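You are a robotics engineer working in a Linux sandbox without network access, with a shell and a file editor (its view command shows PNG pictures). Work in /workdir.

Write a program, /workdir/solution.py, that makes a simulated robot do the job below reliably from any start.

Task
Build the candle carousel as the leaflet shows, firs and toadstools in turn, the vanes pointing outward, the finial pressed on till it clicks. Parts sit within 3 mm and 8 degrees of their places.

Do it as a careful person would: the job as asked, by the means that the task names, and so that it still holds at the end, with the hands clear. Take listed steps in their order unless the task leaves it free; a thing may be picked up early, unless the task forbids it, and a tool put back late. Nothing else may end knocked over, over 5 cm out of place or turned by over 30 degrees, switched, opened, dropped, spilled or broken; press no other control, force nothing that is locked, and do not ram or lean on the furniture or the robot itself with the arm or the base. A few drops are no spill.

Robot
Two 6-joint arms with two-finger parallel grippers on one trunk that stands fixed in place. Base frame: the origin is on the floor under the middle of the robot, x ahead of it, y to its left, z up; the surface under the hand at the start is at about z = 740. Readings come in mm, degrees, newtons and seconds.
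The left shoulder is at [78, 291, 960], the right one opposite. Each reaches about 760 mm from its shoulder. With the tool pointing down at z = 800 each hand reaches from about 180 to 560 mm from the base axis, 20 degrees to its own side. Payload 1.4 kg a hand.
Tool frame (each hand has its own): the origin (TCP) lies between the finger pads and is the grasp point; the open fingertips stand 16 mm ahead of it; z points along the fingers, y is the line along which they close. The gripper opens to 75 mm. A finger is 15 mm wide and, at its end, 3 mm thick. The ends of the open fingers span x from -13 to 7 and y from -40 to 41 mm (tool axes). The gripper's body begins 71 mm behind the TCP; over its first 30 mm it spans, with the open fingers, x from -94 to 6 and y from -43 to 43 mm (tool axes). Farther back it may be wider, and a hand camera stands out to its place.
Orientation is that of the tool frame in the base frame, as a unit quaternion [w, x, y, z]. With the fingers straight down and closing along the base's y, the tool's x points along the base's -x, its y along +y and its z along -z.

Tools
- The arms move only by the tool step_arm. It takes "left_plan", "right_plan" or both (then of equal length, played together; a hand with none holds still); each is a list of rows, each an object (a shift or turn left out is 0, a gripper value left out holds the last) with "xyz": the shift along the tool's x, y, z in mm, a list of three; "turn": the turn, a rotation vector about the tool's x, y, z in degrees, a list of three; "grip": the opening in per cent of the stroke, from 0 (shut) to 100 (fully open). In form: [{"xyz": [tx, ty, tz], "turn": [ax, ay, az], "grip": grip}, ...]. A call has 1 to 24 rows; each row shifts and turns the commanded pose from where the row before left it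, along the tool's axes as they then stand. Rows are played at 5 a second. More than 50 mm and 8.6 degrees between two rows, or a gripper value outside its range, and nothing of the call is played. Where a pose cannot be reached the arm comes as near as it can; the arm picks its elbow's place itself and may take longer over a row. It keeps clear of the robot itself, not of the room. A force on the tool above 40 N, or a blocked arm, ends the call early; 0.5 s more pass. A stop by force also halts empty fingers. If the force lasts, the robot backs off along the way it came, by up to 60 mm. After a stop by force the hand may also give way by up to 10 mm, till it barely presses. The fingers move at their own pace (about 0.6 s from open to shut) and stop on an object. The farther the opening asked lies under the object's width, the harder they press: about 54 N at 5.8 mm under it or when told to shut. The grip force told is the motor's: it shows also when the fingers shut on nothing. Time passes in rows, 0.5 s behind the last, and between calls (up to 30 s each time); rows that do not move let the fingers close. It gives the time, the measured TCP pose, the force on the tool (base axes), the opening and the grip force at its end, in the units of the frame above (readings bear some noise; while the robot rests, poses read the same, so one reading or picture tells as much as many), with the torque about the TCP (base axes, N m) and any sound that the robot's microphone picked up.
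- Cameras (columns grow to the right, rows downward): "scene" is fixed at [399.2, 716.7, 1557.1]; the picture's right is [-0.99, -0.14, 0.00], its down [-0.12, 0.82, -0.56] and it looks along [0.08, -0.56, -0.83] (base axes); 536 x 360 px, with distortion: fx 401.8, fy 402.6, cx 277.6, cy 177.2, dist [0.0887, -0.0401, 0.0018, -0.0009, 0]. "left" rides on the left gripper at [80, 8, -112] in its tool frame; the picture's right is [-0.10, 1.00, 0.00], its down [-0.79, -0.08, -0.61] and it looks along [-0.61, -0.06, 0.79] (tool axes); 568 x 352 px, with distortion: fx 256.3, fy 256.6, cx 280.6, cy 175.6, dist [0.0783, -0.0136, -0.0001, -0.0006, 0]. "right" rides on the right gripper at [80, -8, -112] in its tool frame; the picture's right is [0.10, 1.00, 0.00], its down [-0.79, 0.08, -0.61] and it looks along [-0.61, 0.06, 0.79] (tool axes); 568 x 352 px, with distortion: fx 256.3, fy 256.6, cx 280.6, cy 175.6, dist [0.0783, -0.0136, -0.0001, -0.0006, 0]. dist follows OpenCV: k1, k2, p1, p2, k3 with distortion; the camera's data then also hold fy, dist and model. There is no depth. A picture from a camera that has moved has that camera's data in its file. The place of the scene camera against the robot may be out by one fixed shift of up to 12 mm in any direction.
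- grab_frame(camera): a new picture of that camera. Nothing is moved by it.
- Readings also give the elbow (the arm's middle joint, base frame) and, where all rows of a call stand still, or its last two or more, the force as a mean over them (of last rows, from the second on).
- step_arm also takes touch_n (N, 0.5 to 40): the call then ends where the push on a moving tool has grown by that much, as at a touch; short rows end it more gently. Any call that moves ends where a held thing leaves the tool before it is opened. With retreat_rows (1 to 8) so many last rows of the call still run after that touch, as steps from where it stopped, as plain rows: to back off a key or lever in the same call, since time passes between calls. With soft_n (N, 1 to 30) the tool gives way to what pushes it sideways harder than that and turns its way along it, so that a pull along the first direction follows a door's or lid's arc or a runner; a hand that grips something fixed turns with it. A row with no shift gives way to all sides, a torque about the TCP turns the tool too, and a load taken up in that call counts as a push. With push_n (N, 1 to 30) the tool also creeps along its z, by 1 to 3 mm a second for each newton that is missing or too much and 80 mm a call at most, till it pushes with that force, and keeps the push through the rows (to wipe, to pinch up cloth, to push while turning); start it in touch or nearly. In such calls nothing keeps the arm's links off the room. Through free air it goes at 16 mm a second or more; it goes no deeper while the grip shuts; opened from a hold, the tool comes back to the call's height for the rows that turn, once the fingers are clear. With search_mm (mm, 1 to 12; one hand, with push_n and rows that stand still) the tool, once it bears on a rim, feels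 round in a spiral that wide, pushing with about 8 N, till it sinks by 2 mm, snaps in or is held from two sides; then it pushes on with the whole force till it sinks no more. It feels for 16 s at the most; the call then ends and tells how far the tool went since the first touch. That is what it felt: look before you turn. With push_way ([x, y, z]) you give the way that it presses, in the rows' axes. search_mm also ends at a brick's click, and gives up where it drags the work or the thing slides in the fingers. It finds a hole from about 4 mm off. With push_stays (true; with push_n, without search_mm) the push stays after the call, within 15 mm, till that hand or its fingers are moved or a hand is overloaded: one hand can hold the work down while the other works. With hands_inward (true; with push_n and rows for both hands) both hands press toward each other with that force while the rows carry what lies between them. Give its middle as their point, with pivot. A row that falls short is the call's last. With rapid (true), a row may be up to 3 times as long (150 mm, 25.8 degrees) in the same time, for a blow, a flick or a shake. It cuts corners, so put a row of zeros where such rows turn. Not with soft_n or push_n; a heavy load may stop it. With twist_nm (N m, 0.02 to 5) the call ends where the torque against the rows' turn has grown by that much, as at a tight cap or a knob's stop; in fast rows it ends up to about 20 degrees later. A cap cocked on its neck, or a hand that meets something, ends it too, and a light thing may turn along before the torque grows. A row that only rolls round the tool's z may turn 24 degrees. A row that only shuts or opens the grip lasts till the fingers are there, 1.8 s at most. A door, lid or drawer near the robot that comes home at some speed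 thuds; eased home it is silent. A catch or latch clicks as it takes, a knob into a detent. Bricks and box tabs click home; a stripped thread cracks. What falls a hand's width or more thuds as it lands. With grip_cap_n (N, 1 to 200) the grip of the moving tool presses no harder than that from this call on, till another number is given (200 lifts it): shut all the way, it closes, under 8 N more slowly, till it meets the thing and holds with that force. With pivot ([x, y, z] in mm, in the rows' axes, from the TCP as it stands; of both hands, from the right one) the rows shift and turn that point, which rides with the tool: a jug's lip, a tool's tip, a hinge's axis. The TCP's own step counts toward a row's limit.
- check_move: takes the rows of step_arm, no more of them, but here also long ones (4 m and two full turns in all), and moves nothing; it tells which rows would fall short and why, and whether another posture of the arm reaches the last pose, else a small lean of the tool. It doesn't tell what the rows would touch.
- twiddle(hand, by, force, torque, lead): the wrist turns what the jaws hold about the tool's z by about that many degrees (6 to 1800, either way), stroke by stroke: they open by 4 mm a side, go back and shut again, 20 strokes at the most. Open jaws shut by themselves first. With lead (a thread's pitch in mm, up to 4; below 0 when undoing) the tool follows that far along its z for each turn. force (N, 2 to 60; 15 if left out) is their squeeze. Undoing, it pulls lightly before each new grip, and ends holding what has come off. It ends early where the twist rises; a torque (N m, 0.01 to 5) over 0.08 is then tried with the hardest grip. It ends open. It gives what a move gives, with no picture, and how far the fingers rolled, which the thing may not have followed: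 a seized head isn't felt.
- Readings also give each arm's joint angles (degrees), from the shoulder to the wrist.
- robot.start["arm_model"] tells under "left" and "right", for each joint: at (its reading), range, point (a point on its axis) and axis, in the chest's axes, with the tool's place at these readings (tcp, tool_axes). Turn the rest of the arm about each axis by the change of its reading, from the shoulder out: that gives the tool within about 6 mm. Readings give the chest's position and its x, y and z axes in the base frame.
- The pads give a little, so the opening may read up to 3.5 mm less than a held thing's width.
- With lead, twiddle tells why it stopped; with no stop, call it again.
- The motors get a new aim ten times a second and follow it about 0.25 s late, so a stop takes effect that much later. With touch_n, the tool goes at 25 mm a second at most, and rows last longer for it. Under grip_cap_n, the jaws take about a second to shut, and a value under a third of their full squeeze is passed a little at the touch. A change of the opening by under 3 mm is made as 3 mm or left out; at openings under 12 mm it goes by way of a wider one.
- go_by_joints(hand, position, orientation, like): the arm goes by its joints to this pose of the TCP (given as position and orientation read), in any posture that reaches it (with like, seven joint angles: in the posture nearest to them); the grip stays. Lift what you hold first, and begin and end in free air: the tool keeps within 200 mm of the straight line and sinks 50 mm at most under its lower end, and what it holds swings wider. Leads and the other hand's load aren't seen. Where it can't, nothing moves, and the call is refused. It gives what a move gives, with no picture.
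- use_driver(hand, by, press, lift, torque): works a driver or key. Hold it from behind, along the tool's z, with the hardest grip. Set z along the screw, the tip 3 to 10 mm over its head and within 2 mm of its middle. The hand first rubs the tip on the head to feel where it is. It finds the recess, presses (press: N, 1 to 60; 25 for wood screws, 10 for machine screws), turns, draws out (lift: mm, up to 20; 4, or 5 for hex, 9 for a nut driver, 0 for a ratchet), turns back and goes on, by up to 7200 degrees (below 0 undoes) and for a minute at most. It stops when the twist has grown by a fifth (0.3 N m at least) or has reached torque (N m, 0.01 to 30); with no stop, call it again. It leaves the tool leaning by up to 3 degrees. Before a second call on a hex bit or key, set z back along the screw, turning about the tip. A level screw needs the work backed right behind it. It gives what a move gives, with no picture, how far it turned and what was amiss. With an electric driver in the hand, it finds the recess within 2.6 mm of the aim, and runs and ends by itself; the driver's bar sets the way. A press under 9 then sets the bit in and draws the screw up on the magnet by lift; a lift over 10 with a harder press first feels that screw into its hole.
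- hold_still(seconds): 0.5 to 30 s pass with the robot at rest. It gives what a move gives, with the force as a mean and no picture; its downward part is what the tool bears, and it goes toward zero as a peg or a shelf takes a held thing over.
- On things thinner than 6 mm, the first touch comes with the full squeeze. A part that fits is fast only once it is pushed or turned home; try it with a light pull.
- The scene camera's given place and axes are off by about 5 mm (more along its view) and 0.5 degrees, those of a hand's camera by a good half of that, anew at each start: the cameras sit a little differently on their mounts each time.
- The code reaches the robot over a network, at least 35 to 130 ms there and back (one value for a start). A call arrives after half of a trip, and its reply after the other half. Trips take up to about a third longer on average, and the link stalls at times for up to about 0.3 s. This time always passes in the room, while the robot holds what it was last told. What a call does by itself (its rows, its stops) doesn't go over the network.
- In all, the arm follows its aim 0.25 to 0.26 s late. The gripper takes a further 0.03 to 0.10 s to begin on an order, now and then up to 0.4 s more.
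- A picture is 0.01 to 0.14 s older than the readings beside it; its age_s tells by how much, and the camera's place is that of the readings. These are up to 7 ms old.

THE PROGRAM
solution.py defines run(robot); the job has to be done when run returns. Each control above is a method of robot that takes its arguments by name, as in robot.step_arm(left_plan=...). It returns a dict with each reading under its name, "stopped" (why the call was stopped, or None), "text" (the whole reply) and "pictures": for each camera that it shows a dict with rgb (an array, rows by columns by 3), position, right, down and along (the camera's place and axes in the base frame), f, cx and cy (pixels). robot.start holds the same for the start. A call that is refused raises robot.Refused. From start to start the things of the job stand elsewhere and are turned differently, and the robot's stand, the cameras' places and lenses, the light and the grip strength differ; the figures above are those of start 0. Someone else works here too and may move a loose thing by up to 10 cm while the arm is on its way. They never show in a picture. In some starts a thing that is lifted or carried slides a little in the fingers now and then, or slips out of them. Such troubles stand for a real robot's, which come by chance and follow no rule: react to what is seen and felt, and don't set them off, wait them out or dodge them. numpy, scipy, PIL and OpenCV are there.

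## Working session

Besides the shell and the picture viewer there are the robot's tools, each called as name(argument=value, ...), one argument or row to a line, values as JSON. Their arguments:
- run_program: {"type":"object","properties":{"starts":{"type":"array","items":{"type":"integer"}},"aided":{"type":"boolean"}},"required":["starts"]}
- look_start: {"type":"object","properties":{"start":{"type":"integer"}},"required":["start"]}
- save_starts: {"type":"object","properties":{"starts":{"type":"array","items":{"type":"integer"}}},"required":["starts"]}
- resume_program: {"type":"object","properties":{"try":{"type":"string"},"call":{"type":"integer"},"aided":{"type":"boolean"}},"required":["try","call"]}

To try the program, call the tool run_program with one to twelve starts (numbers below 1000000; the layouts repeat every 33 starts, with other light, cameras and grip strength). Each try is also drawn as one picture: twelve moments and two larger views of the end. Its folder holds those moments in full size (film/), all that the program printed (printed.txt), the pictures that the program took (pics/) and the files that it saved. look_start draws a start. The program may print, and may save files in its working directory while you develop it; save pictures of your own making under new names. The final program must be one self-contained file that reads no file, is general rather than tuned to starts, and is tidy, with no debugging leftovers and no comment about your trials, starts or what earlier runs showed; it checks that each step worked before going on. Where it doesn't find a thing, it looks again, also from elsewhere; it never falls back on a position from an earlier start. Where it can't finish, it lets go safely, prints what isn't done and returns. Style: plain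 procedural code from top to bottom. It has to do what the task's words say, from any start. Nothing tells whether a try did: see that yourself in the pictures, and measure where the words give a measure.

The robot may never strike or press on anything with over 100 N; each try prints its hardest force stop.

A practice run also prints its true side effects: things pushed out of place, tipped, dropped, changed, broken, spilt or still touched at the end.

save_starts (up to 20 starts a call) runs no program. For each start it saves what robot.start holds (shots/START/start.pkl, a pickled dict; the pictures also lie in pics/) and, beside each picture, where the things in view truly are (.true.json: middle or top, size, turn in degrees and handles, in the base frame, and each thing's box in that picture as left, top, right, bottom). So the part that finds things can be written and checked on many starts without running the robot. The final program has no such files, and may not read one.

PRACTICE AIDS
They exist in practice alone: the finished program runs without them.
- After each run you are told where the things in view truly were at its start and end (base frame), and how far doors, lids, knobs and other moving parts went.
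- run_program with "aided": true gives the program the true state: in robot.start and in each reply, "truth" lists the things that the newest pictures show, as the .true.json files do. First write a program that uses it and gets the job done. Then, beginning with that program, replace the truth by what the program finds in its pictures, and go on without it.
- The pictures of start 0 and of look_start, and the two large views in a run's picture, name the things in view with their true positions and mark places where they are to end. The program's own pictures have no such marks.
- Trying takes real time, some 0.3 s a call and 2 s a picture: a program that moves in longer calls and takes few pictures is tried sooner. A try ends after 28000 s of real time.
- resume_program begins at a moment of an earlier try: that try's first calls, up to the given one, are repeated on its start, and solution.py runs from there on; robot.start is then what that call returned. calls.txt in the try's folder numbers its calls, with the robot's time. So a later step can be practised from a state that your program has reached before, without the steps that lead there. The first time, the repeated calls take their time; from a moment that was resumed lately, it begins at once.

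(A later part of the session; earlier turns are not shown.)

```bash
cd /workdir; cat src/j_steps.py src/k_run.py
```

```text
# ---------------------------------------------------------------- taking, passing and setting the parts

def reach_for(job, hand, part, grasp, measure):
    """Brings the open fingers round a part from just before it, and again while they end too far off."""
    aim_off = np.zeros(6)
    for gain in (1, 0.8, 0.6, 0):
        goal = world(part) @ grasp
        path = run_up(hand, goal, -35 * goal[:3, 2], 3) + aim_off
        if not (follow(job, hand, path[:1], 12) and play(job, hand, path)):
            raise Setback(f'the {hand.name} hand was stopped on its way to the {part.kind}')
        measure()
        miss = apply(inv(world(part) @ grasp), tool_pose(hand)[:3, 3])
        DEBUG('reach', miss, quiet=True)  #DEV
        if (abs(miss) < (1.6, 2.2, 1.8)).all():
            break
        aim_off += gain * (joints_for(hand, goal) - hand.q)
    DEBUG('reached', part.kind, gain, miss)  #DEV
    if norm(miss) > 6:
        raise Setback(f'the {hand.name} hand does not get round the {part.kind}')


def close_on(job, hand, part, grasp, width):
    """Shuts the fingers on a part, which then rides with the hand."""
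    set_grip(job, hand, 0)
    pose = inv(tool_pose(hand)) @ world(part)
    part.T, part.parent = frame(-Y * apply(pose @ grasp, (0, 0, 0))) @ pose, hand.tool
    hand.held, hand.width = part, width


def open_and_leave(job, hand, width):
    """Opens the fingers a little and draws them back."""
    set_grip(job, hand, width + RELEASE)
    for distance in (BACK_OFF, 30, 18):
        if glide(job, hand, tool_pose(hand) @ at(0, 0, -distance), 5):
            return


def set_free(hand, parent=None):
    """Notes that the held part stays where it is now."""
    part, pose, hand.held = hand.held, world(hand.held), None
    part.parent = parent
    set_world(part, pose)


def take(job, pick):
    hand, part = pick.hand, pick.part

    def measure(doubt=0.5, widths=(3, 1.5)):
        view = look(job, hand)
        lines = fit_together(job, [view], [], [loose(part, spread(doubt, 2 * doubt), part.shape.middle)], widths)
        return view, agreement(lines)

    rest(job, other(job, hand))
    set_grip(job, hand, pick.width + OPENING)
    travel(job, hand, joints_for(hand, world(part) @ pick.T @ at(0, 0, -BACK_OFF)))
    before = part.T  #DEV
    view, (match, count) = measure(1.2, (7, 5, 3, 1.5))
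    DEBUG('before', part.kind, round(match, 2), count, view.found, offset(before, part.T, part.shape.middle))  #DEV
    if match < 0.33 and count > 15:
        PICTURE('gone', [view], apply(part.T, part.shape.middle), [part])  #DEV
        forget(job, part)
    notice_moves(job, view)
    if part not in job.parts:
        raise Setback(f'the {part.kind} is not where it was')
    reach_for(job, hand, part, pick.T, measure)
    close_on(job, hand, part, pick.T, pick.width)
    if not glide(job, hand, at(0, 0, 35) @ tool_pose(hand), 4):
        raise Setback(f'the {part.kind} does not come up')
    check_hold(job, hand, [look(job, hand)])


def hand_over(job, giver, swap):
    taker, part = other(job, giver), giver.held
    rest(job, taker)
    set_grip(job, taker, swap.width + OPENING)
    travel(job, giver, joints_for(giver, swap.tool))
    travel(job, taker, joints_for(taker, world(part) @ swap.T @ at(0, 0, -BACK_OFF)))
    meet_views(job, giver, both_views(job))
    reach_for(job, taker, part, swap.T, lambda: meet_views(job, giver, both_views(job)))
    PICTURE('swap', both_views(job), apply(world(part), part.shape.middle), [part], 70)  #DEV
    set_grip(job, taker, 0)
    if abs(taker.gap + 1 - swap.width) > 4:
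        open_and_leave(job, taker, swap.width + 4)
        raise Setback(f'the {taker.name} hand did not get the {part.kind}')
    close_on(job, taker, part, swap.T, swap.width)
    giver.held = None
    open_and_leave(job, giver, giver.width + 3)
    meet_views(job, taker, both_views(job))
    rest(job, giver)
    taker.fix = np.eye(4)


def lay_down(job, hand):
    """Puts the held part on a free bit of the mat, as nearly at rest as the hand can."""
    part, around = hand.held, surroundings(job, hand)
    tools = frame(RANDOM.uniform((-190, -380, 0), (90, 380, 0), (3000, 3))) @ pointing(*RANDOM.uniform((-120, -15), (120, 40), (3000, 2)).T)
    tools[:, 2, 3] += 2 - ground_gap(part.shape, tools @ part.T)
    middles = apply(tools @ part.T, part.shape.middle)
    usable = around[0].tree.query(middles)[0] > min(part.shape.radius, 35) + 20
    costs = middles[:, 2] + np.where(usable, 0, np.inf)
    best = np.argsort(costs)[:150]
    for lift in (0, 6, 15):
        costs[best] = pose_costs(hand, at(0, 0, lift) @ tools[best, None], np.full(len(best), hand.width + RELEASE), around,
                                 40, 0, load_points(hand))[:, 0] + 4 * middles[best, 2]
        if np.isfinite(costs[best]).any():
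            tool = at(0, 0, lift) @ tools[best[costs[best].argmin()]]
            travel(job, hand, joints_for(hand, at(0, 0, 40) @ tool))
            look(job, hand)
            glide(job, hand, tool, 4)
            forget(job, part)
            open_and_leave(job, hand, hand.width + 3)
            return
    raise Setback(f'there is no room to lay the {part.kind} down')


def height_over(goal, part):
    return apply(inv(world(goal)), world(part)[:3, 3])[2]


def line_up(job, hand, goal, height, guides, tremble):
    """Brings the held part to a height right over its goal: it comes down again and again, aiming off by its last miss."""
    part = hand.held
    mouths = block((-68, 0, 68), 0, 0) if part.kind == 'beam' else np.zeros((1, 3))

    def wanted(rise):
        return at(0, 0, rise) @ world(goal) @ inv(part.T)

    path, log = run_up(hand, wanted(height + 3), 9 * UP, tremble), []
    for gain in (1, 0.8, 0.5, 0.4, 0.35, 0.3, 0.3):
        if not (follow(job, hand, path[:1], 12) if norm(path[0] - hand.aim) > 4 else True) or not play(job, hand, path):
            raise Setback(f'the {part.kind} was stopped over its place')
        check_hold(job, hand, both_views(job), guides, (0.7, 1))
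        miss = apply(world(part), mouths) - apply(world(goal), mouths) - height * UP
        log.append(miss[len(miss) // 2].round(1))  #DEV
        if norm(miss[:, :2]).max() < 0.8 and miss[:, 2].mean() < 2.5:
            break
        path += gain * np.nan_to_num(joints_for(hand, wanted(height)) - hand.q)
    DEBUG('line_up', *log)  #DEV


def enter(job, hand, goal, depth, guides, tremble=4.2):
    """Gets the held part's peg into its hole, or its hole onto its peg, which it meets so far above its goal."""
    part = hand.held
    for _ in range(4):
        line_up(job, hand, goal, depth + 2, guides, tremble)
        for push, rows, wiggle in ((height_over(goal, part) - depth + 5, 2, 0), (1, 4, 2.5)):
            sink(job, hand, push, rows, wiggle)
            check_hold(job, hand, both_views(job), guides, (0.7, 1))
            DEBUG('entry', offset(world(goal), world(part))[:3] - depth * UP, hand.force)  #DEV
            if height_over(goal, part) < depth - 1.8:
                return
        glide(job, hand, at(0, 0, 8) @ tool_pose(hand))
    raise Setback(f'the {part.kind} does not go into its place')


def thread_beam(job, hand, pose, guides):
    """Lowers the beam over the spindle's tip to just above the pillars. Returns its goal on their pins."""
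    turntable, pillars = seated(job, 'turntable')[0], seated(job, 'pillar')
    enter(job, hand, node(frame(apply(turntable.T, 150 * UP) * (1, 1, 0)) @ pose), SEATS['beam'].depth, guides)
    goal = node(frame(np.mean([apply(pillar.T, 118 * UP) for pillar in pillars], 0) * (1, 1, 0)) @ pose)
    glide(job, hand, at(0, 0, 24) @ goal.T @ inv(hand.held.T), 4)
    return goal


def push_home(job, hand, goal, guides):
    """Pushes the held part down, trembling, until the pictures show it home and the finial has clicked."""
    part, job.clicked = hand.held, False
    for beyond in (8, 5, 5) if part.kind != 'finial' else (8, 6, 6, 6, 6, 6, 6):
        sink(job, hand, beyond + (beyond == 8) * height_over(goal, part), 8, 1.8)
        check_hold(job, hand, both_views(job), guides, (0.7, 1))
        DEBUG('pushed', offset(world(goal), world(part)), hand.force, job.clicked)  #DEV
        if job.clicked if part.kind == 'finial' else height_over(goal, part) < 1.3:
            return True
    return False


def is_home(part):
    """Whether a seated part is on its seat."""
    pose = inv(part.seat.T) @ part.T
    turned = norm(turn_vector(pose)) if part.kind in ('vane', 'beam') else angle(pose[:3, 2], UP)
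    return norm(apply(pose, SEATS[part.kind].depth * UP / 2) - SEATS[part.kind].depth * UP / 2) < 2.5 and turned < 7.5


def unseat(job, part):
    for rider in riders(job, part):
        forget(job, rider)
    part.T, part.parent, part.seat, part.steady = world(part), None, None, False


def examine(job, part, views):
    """Checks in the views that a part which was let go sits on its seat. If not, it counts as loose again."""
    guides = [part.parent] if part.parent else []
    follow_wheels(job, views, [part, *guides])
    others = [body for body in with_riders(job, guides) if body is not part]
    match, count = agreement(fit_together(job, views, others, [loose(part, spread(1.5, 3))], (5, 3, 2, 1.2)), part)
    DEBUG('left', part.kind, round(match, 2), count, offset(part.seat.T, part.T), [offset(np.eye(4), g.T) for g in guides])  #DEV
    PICTURE('left', views, apply(world(part), SEATS[part.kind].depth * UP), [part, *guides])  #DEV
    if part.kind == 'finial' and job.clicked:
        return
    if match < SEEN and count > 15:
        forget(job, part)
        raise Setback(f'the {part.kind} is not on its seat')
    if not is_home(part):
        unseat(job, part)
        raise Setback(f'the {part.kind} does not sit right')
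    part.steady = part.kind in ('pillar', 'candle', 'beam')


def set_on(job, hand, seating):
    """Sets the held part on a seat, with the other hand's camera watching, and lets go of it."""
    part, seat, helper = hand.held, seating.seat, other(job, hand)
    guides = seated(job, *GUIDES.get(part.kind, []))
    set_world(seat, seating.T)
    rest(job, helper)
    travel(job, hand, joints_for(hand, at(0, 0, seat.depth + 22) @ seating.T @ inv(part.T)))
    mouth = apply(seating.T, (0, 0, 0)) + (seat.depth + 8) * UP
    view = watch(job, helper, mouth, mouth + np.r_[ring(5, 4, -5), ring(5, 4, 20)], seat.depth + 25)
    if view is None:
        raise Setback(f'the {helper.name} camera cannot see the place of the {part.kind}')
    views = [look(job, hand), view]
    check_hold(job, hand, views)
    follow_wheels(job, views, guides)
    check_hold(job, hand, views, guides)
    PICTURE('over', views, mouth, [part, *guides])  #DEV
    again = plan_seating(job, hand, [seat])
    if again.cost == np.inf or norm(offset(seating.T, world(seat))[:3]) > 12:
        raise Setback(f'the {part.kind} has slid, or its seat has turned away')
    goal, depth = seat, seat.depth
    if part.kind == 'beam':
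        goal, depth = thread_beam(job, hand, seating.T, guides), 12.1
    elif part.kind == 'hub':
        goal = node(frame(apply(guides[0].T, 150 * UP) * (1, 1, 0)) @ seating.T)
    try:
        enter(job, hand, goal, depth, guides, 3 if part.kind == 'beam' else 4.2)
        if not push_home(job, hand, goal, guides):
            raise Setback(f'the {part.kind} does not go home')
    except Setback:
        if hand.held:
            glide(job, hand, at(0, 0, seat.depth + 15 - height_over(goal, part)) @ tool_pose(hand), 4)
        raise
    play(job, hand, [hand.q])
    set_free(hand, seat.parent)
    part.seat = seat
    open_and_leave(job, hand, hand.width)
    examine(job, part, both_views(job))


def turn_wheel(job, wheel, degrees):
    """Turns the turntable or the hub by its axle."""
    grasps, strokes = AXLES[wheel.kind], []
    path = wheel.T @ spin(np.linspace(0, degrees, 5))
    for hand in job.hands:
        tools = path[:, None, None] @ ROUND @ grasps.T[:, None]
        q = joints_for(hand, tools)
        usable = (joint_room(q).min(0) > 3) & (abs(np.diff(q, axis=0)).max((0, 3)) < 40)
        tools[0][~usable] = np.nan
        costs = pose_costs(hand, tools[0], grasps.width + OPENING, surroundings(job, hand, [wheel], partner=()), 0)
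        fixed = surroundings(job, hand, with_riders(job, [wheel]), partner=())
        for k, j in zip(*np.nonzero(np.isfinite(costs))):
            leaving = joints_for(hand, tools[-1, k, j] @ at(0, 0, -BACK_OFF))
            if joint_room(leaving) > 0:
                spare = room(fixed, *body_points(hand, np.r_[q[1:, k, j], [leaving]], grasps.width[k] + OPENING, None, 3))
                cost = costs[k, j] + grasps.cost[k] + tightness(spare.min()) + strain(hand, q[-1, k, j])
                strokes.append(Bag(cost=cost, hand=hand, T=ROUND[j] @ grasps.T[k], width=grasps.width[k]))
    stroke = min(strokes, key=lambda stroke: stroke.cost, default=None)
    if stroke is None or stroke.cost == np.inf:
        raise Setback(f'there is no way to turn the {wheel.kind}')
    hand, axle = stroke.hand, node(frame(wheel.T[:3, 3]) @ tilt(wheel.T[:3, 2], UP) @ frame(R=wheel.T[:3, :3]), kind=wheel.kind)
    DEBUG('turn', wheel.kind, degrees, hand.name, round(stroke.cost), stroke.T[:3, 3], angle(stroke.T[:3, 2], -UP))  #DEV
    rest(job, other(job, hand))
    set_grip(job, hand, stroke.width + OPENING)
    travel(job, hand, joints_for(hand, axle.T @ stroke.T @ at(0, 0, -BACK_OFF)))
    look(job, hand)
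    reach_for(job, hand, axle, stroke.T, lambda: look(job, hand))
    set_grip(job, hand, 0)
    grip = inv(axle.T) @ tool_pose(hand)
    rows = joints_for(hand, axle.T @ spin(np.linspace(0, degrees, int(abs(degrees) / 3) + 2)[1:]) @ grip)
    play(job, hand, shaken(rows, 1, 1) + hand.aim - hand.q)
    wheel.T = wheel.T @ spin(turn_vector(inv(axle.T) @ tool_pose(hand) @ inv(grip))[2])
    play(job, hand, [hand.q])
    open_and_leave(job, hand, stroke.width + 3)
    inspect_wheel(job, hand, wheel)


def inspect_wheel(job, hand, wheel):
    """Finds how a wheel stands, from above."""
    target = apply(wheel.T, MARKS[wheel.kind].point)
    poses = view_poses(hand, target, (220, 260, 300))
    cost = angle(poses.ways, -UP) + 0.2 * poses.distance + 20 * poses.across
    view = go_and_look(job, hand, poses, cost, target + ring(30, 6, 8), with_riders(job, [wheel]))
    if view is not None:
        find_spin(job, [view], wheel)
        fit_together(job, [view], with_riders(job, [wheel]))
        PICTURE('wheel', [view], target, with_riders(job, [wheel]), 90)  #DEV


# ---------------------------------------------------------------- the job

STEPS = [('turntable',), ('fir', 'toadstool'), ('pillar',), ('candle',), ('beam',), ('hub',), ('vane',), ('finial',)]
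PATIENCE = 9


def still_due(job, kinds):
    return [kind for kind in kinds if len(seated(job, kind)) < COUNTS[kind]]


def fetch(job, kinds):
    """Takes the part that is the easiest to set, or first turns its wheel if its seats are hard to get at."""
    kinds = [kind for kind in kinds if lying(job, kind)]
    picks = [plan_pick(job, lying(job, kind), free_seats(job, kind)) for kind in kinds]
    pick = min(filter(None, picks), key=lambda pick: pick.cost, default=None)
    DEBUG('fetch', kinds, pick and (pick.part.kind, pick.hand.name, round(pick.cost), pick.swaps, describe(pick), apply(pick.part.T, pick.part.shape.middle).round(), round(angle(pick.part.T[:3, 2], UP))))  #DEV
    if (pick is None or pick.cost > TOO_DEAR) and kinds[0] in ('fir', 'toadstool', 'vane'):
        seats = [seat for kind in kinds for seat in free_seats(job, kind)]
        turns = [(340 - np.degrees(np.arctan2(*world(seat)[1::-1, 3]))) % 360 - 180 for seat in seats]
        degrees = min(turns, key=abs)
        if abs(degrees) > 15:
            return turn_wheel(job, seats[0].parent, np.clip(degrees, -60, 60))
    if pick is None:
        raise Setback(f'there is no way to take and set a {kinds[0]}')
    take(job, pick)


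def deliver(job, hand):
    """Sets the held part, or first passes it to the other hand, or lays it down to take it anew."""
    part = hand.held
    check_hold(job, hand, [look(job, hand)])
    if part.kind == 'finial' and not part.hole_seen:
        find_hole(job, hand)
        if not part.hole_seen:
            lay_down(job, hand)
            raise Setback('the hole of the finial is hidden')
    seats = free_seats(job, part.kind)
    seating = plan_seating(job, hand, seats)
    swap = plan_swap(job, hand, seats, min(seating.cost, 2 * TOO_DEAR)) if seating.cost > SWAP_COST + 10 else None
    DEBUG('deliver', part.kind, hand.name, round(seating.cost, 1), swap and (round(swap.cost), describe(swap)))  #DEV
    if swap:
        hand_over(job, hand, swap)
    elif seating.cost < np.inf:
        set_on(job, hand, seating)
        if part.kind in WHEELS:
            rest(job, other(job, hand))
            inspect_wheel(job, hand, part)
    else:
        lay_down(job, hand)
        raise Setback(f'the {part.kind} cannot be set from this grasp')


def advance(job, kinds):
    """Does the next thing toward setting the parts of the kinds."""
    holders = [hand for hand in job.hands if hand.held]
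    if holders:
        deliver(job, holders[0])
    elif not lying(job, *kinds) or (job.last_seen is not None and any(missing(job, kind) for kind in COUNTS)):
        thorough = job.last_seen is None
        search(job)
        for hand in job.hands:
            hand.meetings = meeting_tools(job, hand)
        if thorough and not lying(job, *kinds):
            raise Setback(f'no {kinds[0]} is to be seen')
    else:
        fetch(job, kinds)


def build(job):
    """Works through the leaflet's steps until all are done, or until one has failed too often."""
    setbacks = dict.fromkeys(STEPS, 0)
    for _ in range(150):
        step = next((step for step in STEPS if still_due(job, step)), None)
        if step is None or setbacks[step] > PATIENCE:
            return
        CHECKPOINT(job)  #DEV
        try:
            advance(job, still_due(job, step))
        except (Setback, job.robot.Refused) as trouble:
            print('Setback:', trouble)
            DEBUG('SETBACK', trouble)  #DEV
            setbacks[step] += 1
            for hand in job.hands:
                if norm(hand.aim - REST * (hand.side, 1, 1, 1, 1, 1)) > 1:
                    hand.shunned.append(hand.q)


def finish(job):
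    """Lets go of what is held, takes the hands clear and tells what is left undone."""
    for hand in job.hands:
        try:
            if hand.held:
                lay_down(job, hand)
            rest(job, hand)
        except (Setback, job.robot.Refused) as trouble:
            print('Setback:', trouble)
    undone = {kind: COUNTS[kind] - len(seated(job, kind)) for kind in still_due(job, COUNTS)}
    print(f'Not done: these parts are not in their places: {undone}' if undone else 'The carousel is built.')


def run(robot):
    job = new_job(robot)
    for hand in job.hands:
        follow(job, hand, [REST * (hand.side, 1, 1, 1, 1, 1)])
    build(job)
    finish(job)


DEBUG = FOUND = PICTURE = CHECKPOINT = odd = describe = lambda *a, **k: None  #DEV
```

```bash
cd /workdir; cat src/h_plan.py; cat harness.py
```

```text
# ---------------------------------------------------------------- ways to hold the parts
# A set of grasps has the tool's poses on the part (T), the part's width between the fingers, and a cost for each.

OPENING, RELEASE, BACK_OFF = 14.0, 9.0, 45.0
ROUND = spin(np.arange(0, 360, 10))
SYMMETRY = dict({kind: ROUND for kind in SHAPES}, beam=np.array([np.eye(4), spin(180), FLIPPED_BEAM, FLIPPED_BEAM @ spin(180)]),
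                vane=spin([0]))


def suits(kind, grasp, width):
    """Whether the open gripper gets to a grasp from outside the part, and closes without meeting another bit of it."""
    points = apply(inv(grasp), SHAPES[kind].skin[::2])
    folded = np.c_[points[:, 0], abs(points[:, 1]) - width / 2, points[:, 2]]
    inside = (abs(points[:, 0]) < 15) & (folded[:, 1] < OPENING / 2) & (points[:, 2] < 18 - BACK_OFF)
    return (not inside.any() and gap_to(FINGERS[1], folded) > -1.1 and gap_to(PALM, points) > 6
            and all(gap_to(FINGERS[1], folded + (0, -OPENING / 2, back)) > 2 for back in (10, 20, 35)))


def grasp_set(rows):
    return Bag(**dict(zip(('T', 'width', 'cost'), map(np.array, zip(*rows)))))


def grasps_at(kind, spots):
    """The grasps that close along the y axis of the spots, from all round that axis and at several depths."""
    return grasp_set([(T, width, cost + 0.5 * abs(depth - depths[0])) for spot, width, cost, depths in spots
                      for pitch, depth in zip(*grid(range(-180, 180, 10), depths))
                      for T in [spot @ pointing(0, pitch) @ at(0, 0, -depth)] if suits(kind, T, width)])


def both_ways(spot, *rest):
    return [(spot, *rest), (spot @ spin(180), *rest)]


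SPOTS = dict(
    turntable=[(at(0, 0, 68), 13.8, 0, (2,)), (at(0, 0, 125), 5.7, 6, (2,))],
    fir=[(at(0, 0, 19), 24.4, 0, (6, 10)), (at(0, 0, 30.5), 20.4, 8, (7,)), (at(0, 0, 10.5), 11.6, 4, (8, 11))],
    toadstool=[(at(0, 0, 29), 24.8, 0, (2, 8)), (at(0, 0, 16), 14, 0, (6, 10))],
    pillar=[(at(0, 0, 62), 15.1, 0, (2, 8)), (at(0, 0, 102), 15.9, 5, (3, 8))],
    candle=[(at(0, 0, 45), 13.8, 0, (2, 8)), (at(0, 0, 12), 13.8, 8, (2, 8))],
    beam=[(at(x, 0, 4.5), 18, abs(x) / 12, (10.5, 8)) for x in (-45, -25, 25, 45)]
    + [(at(x, 0, 4.5) @ spin(90, X), 9, 6, (5,)) for x in (-40, 40)],
    hub=[(at(0, 0, 33), 12, 0, (7, 10)), (at(-26, 0, 18) @ spin(90, X), 12, 8, (5,)),
         (at(-26, 0, 18) @ spin(-90, X), 12, 8, (5,))],
    vane=both_ways(at(0, 0, 22.5), 11.6, 2, (10,)) + both_ways(BLADE @ at(62, 0), 36, 8, (8, 11))
    + both_ways(BLADE @ at(30, 0) @ spin(90, X), 2, 5, (8, 12)) + both_ways(BLADE @ at(58, 0) @ spin(90, X), 2, 7, (8, 13, 18))
    + [(at(0, 0, 6) @ spin(a), 5.9, 12, (10,)) for a in (0, 90, 180, 270)],
    finial=[(at(0, 0, BALL), 22, 0, (6, 9))])
GRASPS = {kind: grasps_at(kind, spots) for kind, spots in SPOTS.items()}
AXLES = dict(turntable=GRASPS['turntable'], hub=grasps_at('hub', [(at(0, 0, 35), 11.2, 0, (9,)), (at(0, 0, 44), 5.2, 3, (10,))]))


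def hold_of(hand):
    return grasp_set([(inv(hand.held.T), hand.width, 0)])


# ---------------------------------------------------------------- choosing how to take, to pass and to set a part

SWAP_COST, TOO_DEAR = 22, 70


def strain(hand, q):
    """A cost for joints that are near their limits, near the robot's body or where something went wrong before."""
    cost = 0.4 * np.maximum(0, 14 - joint_room(q)) + 0.02 * abs(q[..., 4]) + 0.02 * abs(q[..., 5])
    cost += 0.5 * np.maximum(0, -28 - q[..., 1]) + 0.8 * np.maximum(0, -48 - q[..., 2])
    return cost + sum(15 * np.exp(-(norm(q - bad) / 20) ** 2) for bad in hand.shunned)


def tightness(spare):
    return np.where(spare > 0, 12 / (1 + np.maximum(spare, 0)) - 1, np.inf)


def pose_costs(hand, tools, gaps, around, lift, slack=0, load=None):
    """Costs of tool poses that the open hand enters along its fingers and leaves upward.

    There is a row of poses for each gap. The cost is infinite where a pose won't do or its row has better ones.
    """
    costs, spare = np.full(tools.shape[:2], np.inf), np.full(tools.shape[:2], 10.0)
    q = np.zeros(tools.shape[:2] + (4, 6))
    near = joint_room(joints_for(hand, tools)) > -2 * slack
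    T = tools[near]
    q[near] = joints_for(hand, np.stack([T, T @ at(0, 0, -15), at(0, 0, lift) @ T, T @ at(0, 0, -BACK_OFF)], 1))
    near[near] = joint_room(q[near]).min(1) > -2 * slack
    costs[near] = strain(hand, q[near]).max(1) + np.where(own_room(q[near]).min(1) > 0, 0, np.inf)
    for stations, stride, keep in (((0,), 12, 60), ((0, 2, 3), 5, 12), ((0,), 1, 4), ((1, 2, 3), 2, 2)):
        total = costs + tightness(spare)
        np.put_along_axis(costs, np.argsort(total, 1)[:, keep:], np.inf, 1)
        rows, columns = np.nonzero(np.isfinite(costs + total))
        for station, first in zip(*grid(stations, range(0, len(rows), 150))):
            some = rows[first:first + 150], columns[first:first + 150]
            points = body_points(hand, q[(*some, station)], gaps[some[0]], load, stride)
            spare[some] = np.minimum(spare[some], room(around, *points) + slack)
    return costs + tightness(spare)


def best_poses(hand, poses, grasps, opening, around, lift, slack=0, load=None):
    """For each grasp the cost and the index of the best one of a part's poses."""
    costs = pose_costs(hand, poses @ grasps.T[:, None], grasps.width + opening, around, lift, slack, load)
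    return costs.min(1), costs.argmin(1)


def seat_poses(kind, seats):
    return np.concatenate([world(seat) @ SYMMETRY[kind] for seat in seats])


def takes_from(kind, T, width):
    """How the other hand may take a part that is held so: costs, and poses on the part, for each grasp and spin."""
    grasps = GRASPS[kind]
    takes = SYMMETRY[kind][::1 + len(SYMMETRY[kind]) * len(grasps.T) // 3000] @ grasps.T[:, None]
    fingers = [FINGERS[side].skin + (0, side * gap / 2, -back) for side in (-1, 1) for gap, back in
               ((width, 0), (width + RELEASE, 0), (width + RELEASE, 20))]
    giver = cKDTree(np.concatenate([*fingers, thinned(PALM.skin, 1.3)]), balanced_tree=False)
    spare = np.where(angle((inv(T) @ takes)[..., :3, 2], UP) > 50, 10.0, 0)
    for opening, back, stride in ((OPENING, 0, 12), (0, 0, 3), (OPENING, 0, 3), (OPENING, 20, 6)):
        some = np.nonzero(spare > 0)
        points, needs = gripper_points(grasps.width[some[0]] + opening, stride)
        points = apply(inv(T) @ takes[some] @ at(0, 0, -back), points)
        spare[some] = np.minimum(spare[some], (giver.query(points, distance_upper_bound=40)[0] - 2 * needs + 1.5).min(1, initial=10))
    return tightness(spare) + grasps.cost[:, None], takes


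def has_leeway(hand, tools):
    """Whether the arm has some degrees to spare at tool poses, and where it backs off from them."""
    able = joint_room(joints_for(hand, tools)) > 5
    able[able] = joint_room(joints_for(hand, tools[able] @ at(0, 0, -BACK_OFF))) > 5
    return able


def meeting_tools(job, hand):
    """Many poses of a tool in the free air between the two arms, all well within its reach."""
    places = apply(job.stand.T, RANDOM.uniform((300, -110, 930), (470, 110, 1100), (80000, 3)))
    tools = frame(places, Rotation.random(len(places), random_state=RANDOM).as_matrix())
    return tools[has_leeway(hand, tools)]


def meeting(job, kind, giver, T, width, take, take_width, arounds):
    """The cost and the giver's tool pose of the best place to pass a part from one grasp to another."""
    taker = other(job, giver)
    tools = np.array([giver.meetings, giver.meetings @ inv(T) @ take])
    tools = tools[:, has_leeway(taker, tools[1])]
    if tools.shape[1] < 4:
        return np.inf, None
    q = [joints_for(hand, poses) for hand, poses in zip((giver, taker), tools)]
    best = np.argsort(strain(giver, q[0]) + strain(taker, q[1]))[:16]
    load = apply(inv(T), SHAPES[kind].corners)
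    costs = sum(pose_costs(hand, poses[best, None], np.full(len(best), gap + OPENING), arounds[hand], 0, -2, load)[:, 0]
                for hand, poses, gap, load in zip((giver, taker), tools, (width, take_width), (load, None)))
    a, b = (body_points(hand, joints[best], 0, None, 12) for hand, joints in zip((giver, taker), q))
    apart = norm(a[0][:, :, None] - b[0][:, None]) - a[1][:, None] - b[1]
    costs[np.minimum(apart[:, -10:].min((1, 2)), apart[:, :, -10:].min((1, 2))) < 10] = np.inf
    return costs.min() / 2, tools[0, best[costs.argmin()]]


def best_swap(job, kind, giver, T, width, endings, arounds, limit, twice):
    """The best change of hands after which a part can be set, at once or with a second change, or None."""
    taker, widths = other(job, giver), GRASPS[kind].width
    costs, takes = takes_from(kind, T, width)
    best, tries = Bag(cost=limit), 0
    totals = SWAP_COST + costs + (SWAP_COST + endings[giver].min() if twice else endings[taker][:, None])
    order = np.argsort((totals + twice * RANDOM.uniform(0, 10, costs.shape)).ravel())
    for k, j in zip(*np.unravel_index(order, costs.shape)):
        if not totals[k, j] < best.cost - 1 or tries > (5 if twice else 12):
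            break
        cost, tool = meeting(job, kind, giver, T, width, takes[k, j], widths[k], arounds)
        tries += 0.04 if tool is None else 0.4 if cost == np.inf else 1
        cost += SWAP_COST + costs[k, j] + (0 if twice else endings[taker][k])
        if twice and cost < best.cost:
            back = best_swap(job, kind, taker, takes[k, j], widths[k], endings, arounds, best.cost - cost, False)
            cost += back.cost if back else np.inf
        if cost < best.cost:
            best = Bag(cost=cost, tool=tool, T=takes[k, j], width=widths[k])
    return best if best.cost < limit else None


def endings_for(job, kind, seats, arounds):
    """For each hand and grasp, what it costs to set a part on the best of the seats."""
    return {hand: GRASPS[kind].cost + best_poses(hand, seat_poses(kind, seats), GRASPS[kind], RELEASE, arounds[hand],
                                                 seats[0].depth + 10)[0] for hand in job.hands}


def plan_pick(job, parts, seats):
    """The part, the hand and the grasp with which one of the seats is filled most easily, or None."""
    kind, grasps = parts[0].kind, GRASPS[parts[0].kind]
    arounds = {hand: surroundings(job, hand, partner=()) for hand in job.hands}
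    endings, picks = endings_for(job, kind, seats, arounds), []
    for part, hand in ((part, hand) for part in parts for hand in job.hands):
        around = surroundings(job, hand, [part], partner=())
        costs, spins = best_poses(hand, world(part) @ SYMMETRY[kind], grasps, OPENING, around, 35)
        picks += [Bag(part=part, hand=hand, T=SYMMETRY[kind][spins[k]] @ grasps.T[k], width=grasps.width[k],
                      first=costs[k] + grasps.cost[k] / 2, cost=costs[k] + endings[hand][k], swaps=0)
                  for k in np.nonzero(np.isfinite(costs))[0]]
    least = min(costs.min() for costs in endings.values())
    FOUND('picks', len(picks), {h.name: (np.isfinite(e).sum(), e.min().round()) for h, e in endings.items()})  #DEV
    for twice, count in ((False, 12), (True, 6)):
        for pick in sorted(picks, key=lambda pick: pick.first + RANDOM.uniform(0, 4))[:count]:
            limit = min(2 * TOO_DEAR, *[p.cost for p in picks]) - pick.first
            if limit > (1 + twice) * SWAP_COST + least + 8:
                swap = best_swap(job, kind, pick.hand, pick.T, pick.width, endings, arounds, limit, twice)
                if swap:
                    pick.cost, pick.swaps = pick.first + swap.cost, 1 + twice
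    return min((pick for pick in picks if pick.cost < np.inf), key=lambda pick: pick.cost, default=None)


def plan_seating(job, hand, seats):
    """The cost, the seat and the part's pose on it for the best way to set what a hand holds."""
    kind, around = hand.held.kind, surroundings(job, hand, partner=())
    poses = seat_poses(kind, seats)
    cost, k = best_poses(hand, poses, hold_of(hand), RELEASE, around, seats[0].depth + 10, slack=1.2)
    return Bag(cost=cost[0], seat=seats[k[0] * len(seats) // len(poses)], T=poses[k[0]])


def plan_swap(job, hand, seats, limit):
    kind, hold = hand.held.kind, hold_of(hand)
    arounds = {h: surroundings(job, h, [hand.held], partner=()) for h in job.hands}
    endings = endings_for(job, kind, seats, arounds)
    return (best_swap(job, kind, hand, hold.T[0], hand.width, endings, arounds, limit, False)
            or best_swap(job, kind, hand, hold.T[0], hand.width, endings, arounds, limit, True))
"""Development harness: logs, debug pictures and checkpoints round lib.run."""
import sys,os,time,pickle,collections,traceback,re,resource,glob
os.environ['OMP_NUM_THREADS']=os.environ['OPENBLAS_NUM_THREADS']='1'
from dev import *
cv2.setNumThreads(1)
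S=Bag(n=0,pic=0,t0=time.time(),views=collections.deque(maxlen=4),log=None,job=None,stop=None,texts=None)
def odd(r): return [l for l in r['text'].split('\n') if l.strip() and not l.startswith(('time_s','left_','right_','chest','left joints','right joints'))]
class Count:
    def __init__(s,robot): s.robot=robot; s.start=robot.start; s.Refused=robot.Refused
    def __getattr__(s,name):
        def call(**kw):
            S.n+=1; r=getattr(s.robot,name)(**kw)
            if name!='grab_frame':
                print(S.n,name,*[(k,len(v)) for k,v in kw.items() if 'plan' in k],r['time_s'],r['left_finger_gap'],r['right_finger_gap'],r['left_force'],r['right_force'],odd(r),file=S.texts,flush=True)
                if not r['stopped'] and odd(r): debug('text',odd(r))
            return r
        return call
def fmt(a):
    s=np.array2string(a,precision=1,suppress_small=True,separator=' ',max_line_width=300) if isinstance(a,np.ndarray) else str(a)
    return re.sub(r'\[ ','[',re.sub(r' +',' ',re.sub(r'np\.(float|int)\d+|array|np\.','',s)))
def debug(*a,quiet=False):
    print('.' if quiet else '',S.n,*map(fmt,a),file=S.log,flush=True)
    if a[0]=='SETBACK': dump(f'sb{S.n:04d}.pkl',views=[Bag(**{**vars(v),'image':None,'likeness':None,'ridges':None}) for v in S.views])
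FIXED=dict(SHAPES,kit=KIT,stand=STAND,palm=PALM,f1=FINGERS[1],f2=FINGERS[-1]); IDS={id(v):k for k,v in FIXED.items()}
class Pick(pickle.Pickler):
    def persistent_id(s,o): return IDS.get(id(o))
class Unpick(pickle.Unpickler):
    def persistent_load(s,k): return FIXED[k]
def dump(f,**more):
    job=S.job; r=job.robot; job.robot=None; Pick(open(f,'wb')).dump((job,S.n,more)); job.robot=r
def picture(tag,views,target,bodies,r=50):
    ims=[crop(v,target,r,300,[S.job.kit,*bodies],scene(S.job)) for v in views]+[crop(v,target,r,300) for v in views]
    show(ims,len(ims),1,f'dbg{S.n:04d}_{tag}.png')
class Done(BaseException): pass
def checkpoint(job):
    S.job=job; dump(f'ck{S.n:04d}.pkl')
    debug('--',f'{time.time()-S.t0:.0f}s cpu{time.process_time():.0f} {resource.getrusage(0).ru_maxrss>>10}MB',sum(p.seat is not None for p in job.parts),'seated')
    if S.stop and S.stop(job): raise Done
def restore(f):
    job,n,more=Unpick(open(f,'rb')).load(); job.kit.shape=KIT
    for p in job.parts: p.shape=SHAPES[p.kind]
    for v in more.get('views',[]): v.image=cv2.GaussianBlur(v.rgb.astype(np.float32),(0,0),0.6); v.likeness=colour_maps(v)
    return job,n,more
def hooks(log):
    S.log=log; lib.DEBUG,lib.PICTURE,lib.CHECKPOINT,lib.odd,lib.describe=debug,picture,checkpoint,odd,describe
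def main(robot,stop=None,resume=None,before=None):
    hooks(open('log.txt','w')); S.texts=open('texts.txt','w'); S.stop=stop; R=Count(robot); old=lib.look
    def look_(job,hand):
        v=old(job,hand); S.views.append(v); return v
    lib.look=look_
    try:
        if robot.start['time_s']>0:
            job,S.n,_=restore(resume); job.robot=R; S.job=job; record(job,robot.start) if 'left_position' in robot.start else None
            if before: before(job)
            lib.build(job); lib.finish(job)
        elif before:
            job=S.job=new_job(R); before(job); lib.build(job); lib.finish(job)
        else: lib.run(R)
    except Done: debug('stopped early')
    except Exception: debug('CRASH',traceback.format_exc()); dump('crash.pkl',views=[Bag(**{**vars(v),'image':None,'likeness':None,'ridges':None}) for v in S.views])
    debug('END',f'{time.time()-S.t0:.0f}s')
def pic_of(d,n):
    G=[int(l.split()[0]) for l in open(d+'/calls.txt') if 'grab_frame' in l]
    F=sorted([f for f in glob.glob(d+'/pics/*.json') if not os.path.basename(f).startswith('000') and 'true' not in f],key=lambda f:int(os.path.basename(f).split('_')[0]))
    f=[F[G.index(n)-len(G)]]
    p=json.load(open(f[0])); p['rgb']=cv2.imread(f[0][:-4]+'png')[...,::-1].copy(); return f[0].split('_')[-1][:-5],p
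def views_at(run,calls,ck=None):
    """The job of the last checkpoint before the calls, with the hands where the pictures of these calls were taken."""
    d=rundir(run); cks=sorted(glob.glob(d+'/ck*.pkl')); f=f'{d}/{ck}' if ck else [c for c in cks if int(c[-8:-4])<=calls[0]][-1]
    job,_,_=restore(f); S.job=job; gaps={}
    for l in open(d+'/texts.txt'):
        if int(l.split()[0])<calls[0]: gaps=re.findall(r'([\d.]+) ([\d.]+) \[',l)[0]
    pics=[pic_of(d,n) for n in calls]
    for name,p in pics:
        h=job.hands[name=='right']
        cam=frame(p['position'],Rotation.from_matrix(np.transpose([p['right'],p['down'],p['along']])).as_matrix())
        st=pickle.load(open('/workdir/shots/0/start.pkl','rb')); m=new_hand(st,name,h.side).mount
        h.q=h.aim=solve_joints(inv(h.foot)@cam@inv(m))
    for h,g in zip(job.hands,gaps):
        h.gap=float(g); h.tool=node(tool_pose(h))
        if h.held: h.held.parent=h.tool
    V=[]
    for name,p in pics:
        job.robot=Bag(grab_frame=lambda camera:dict(pictures={camera:p})); V.append(look(job,job.hands[name=='right']))
    return job,V
```

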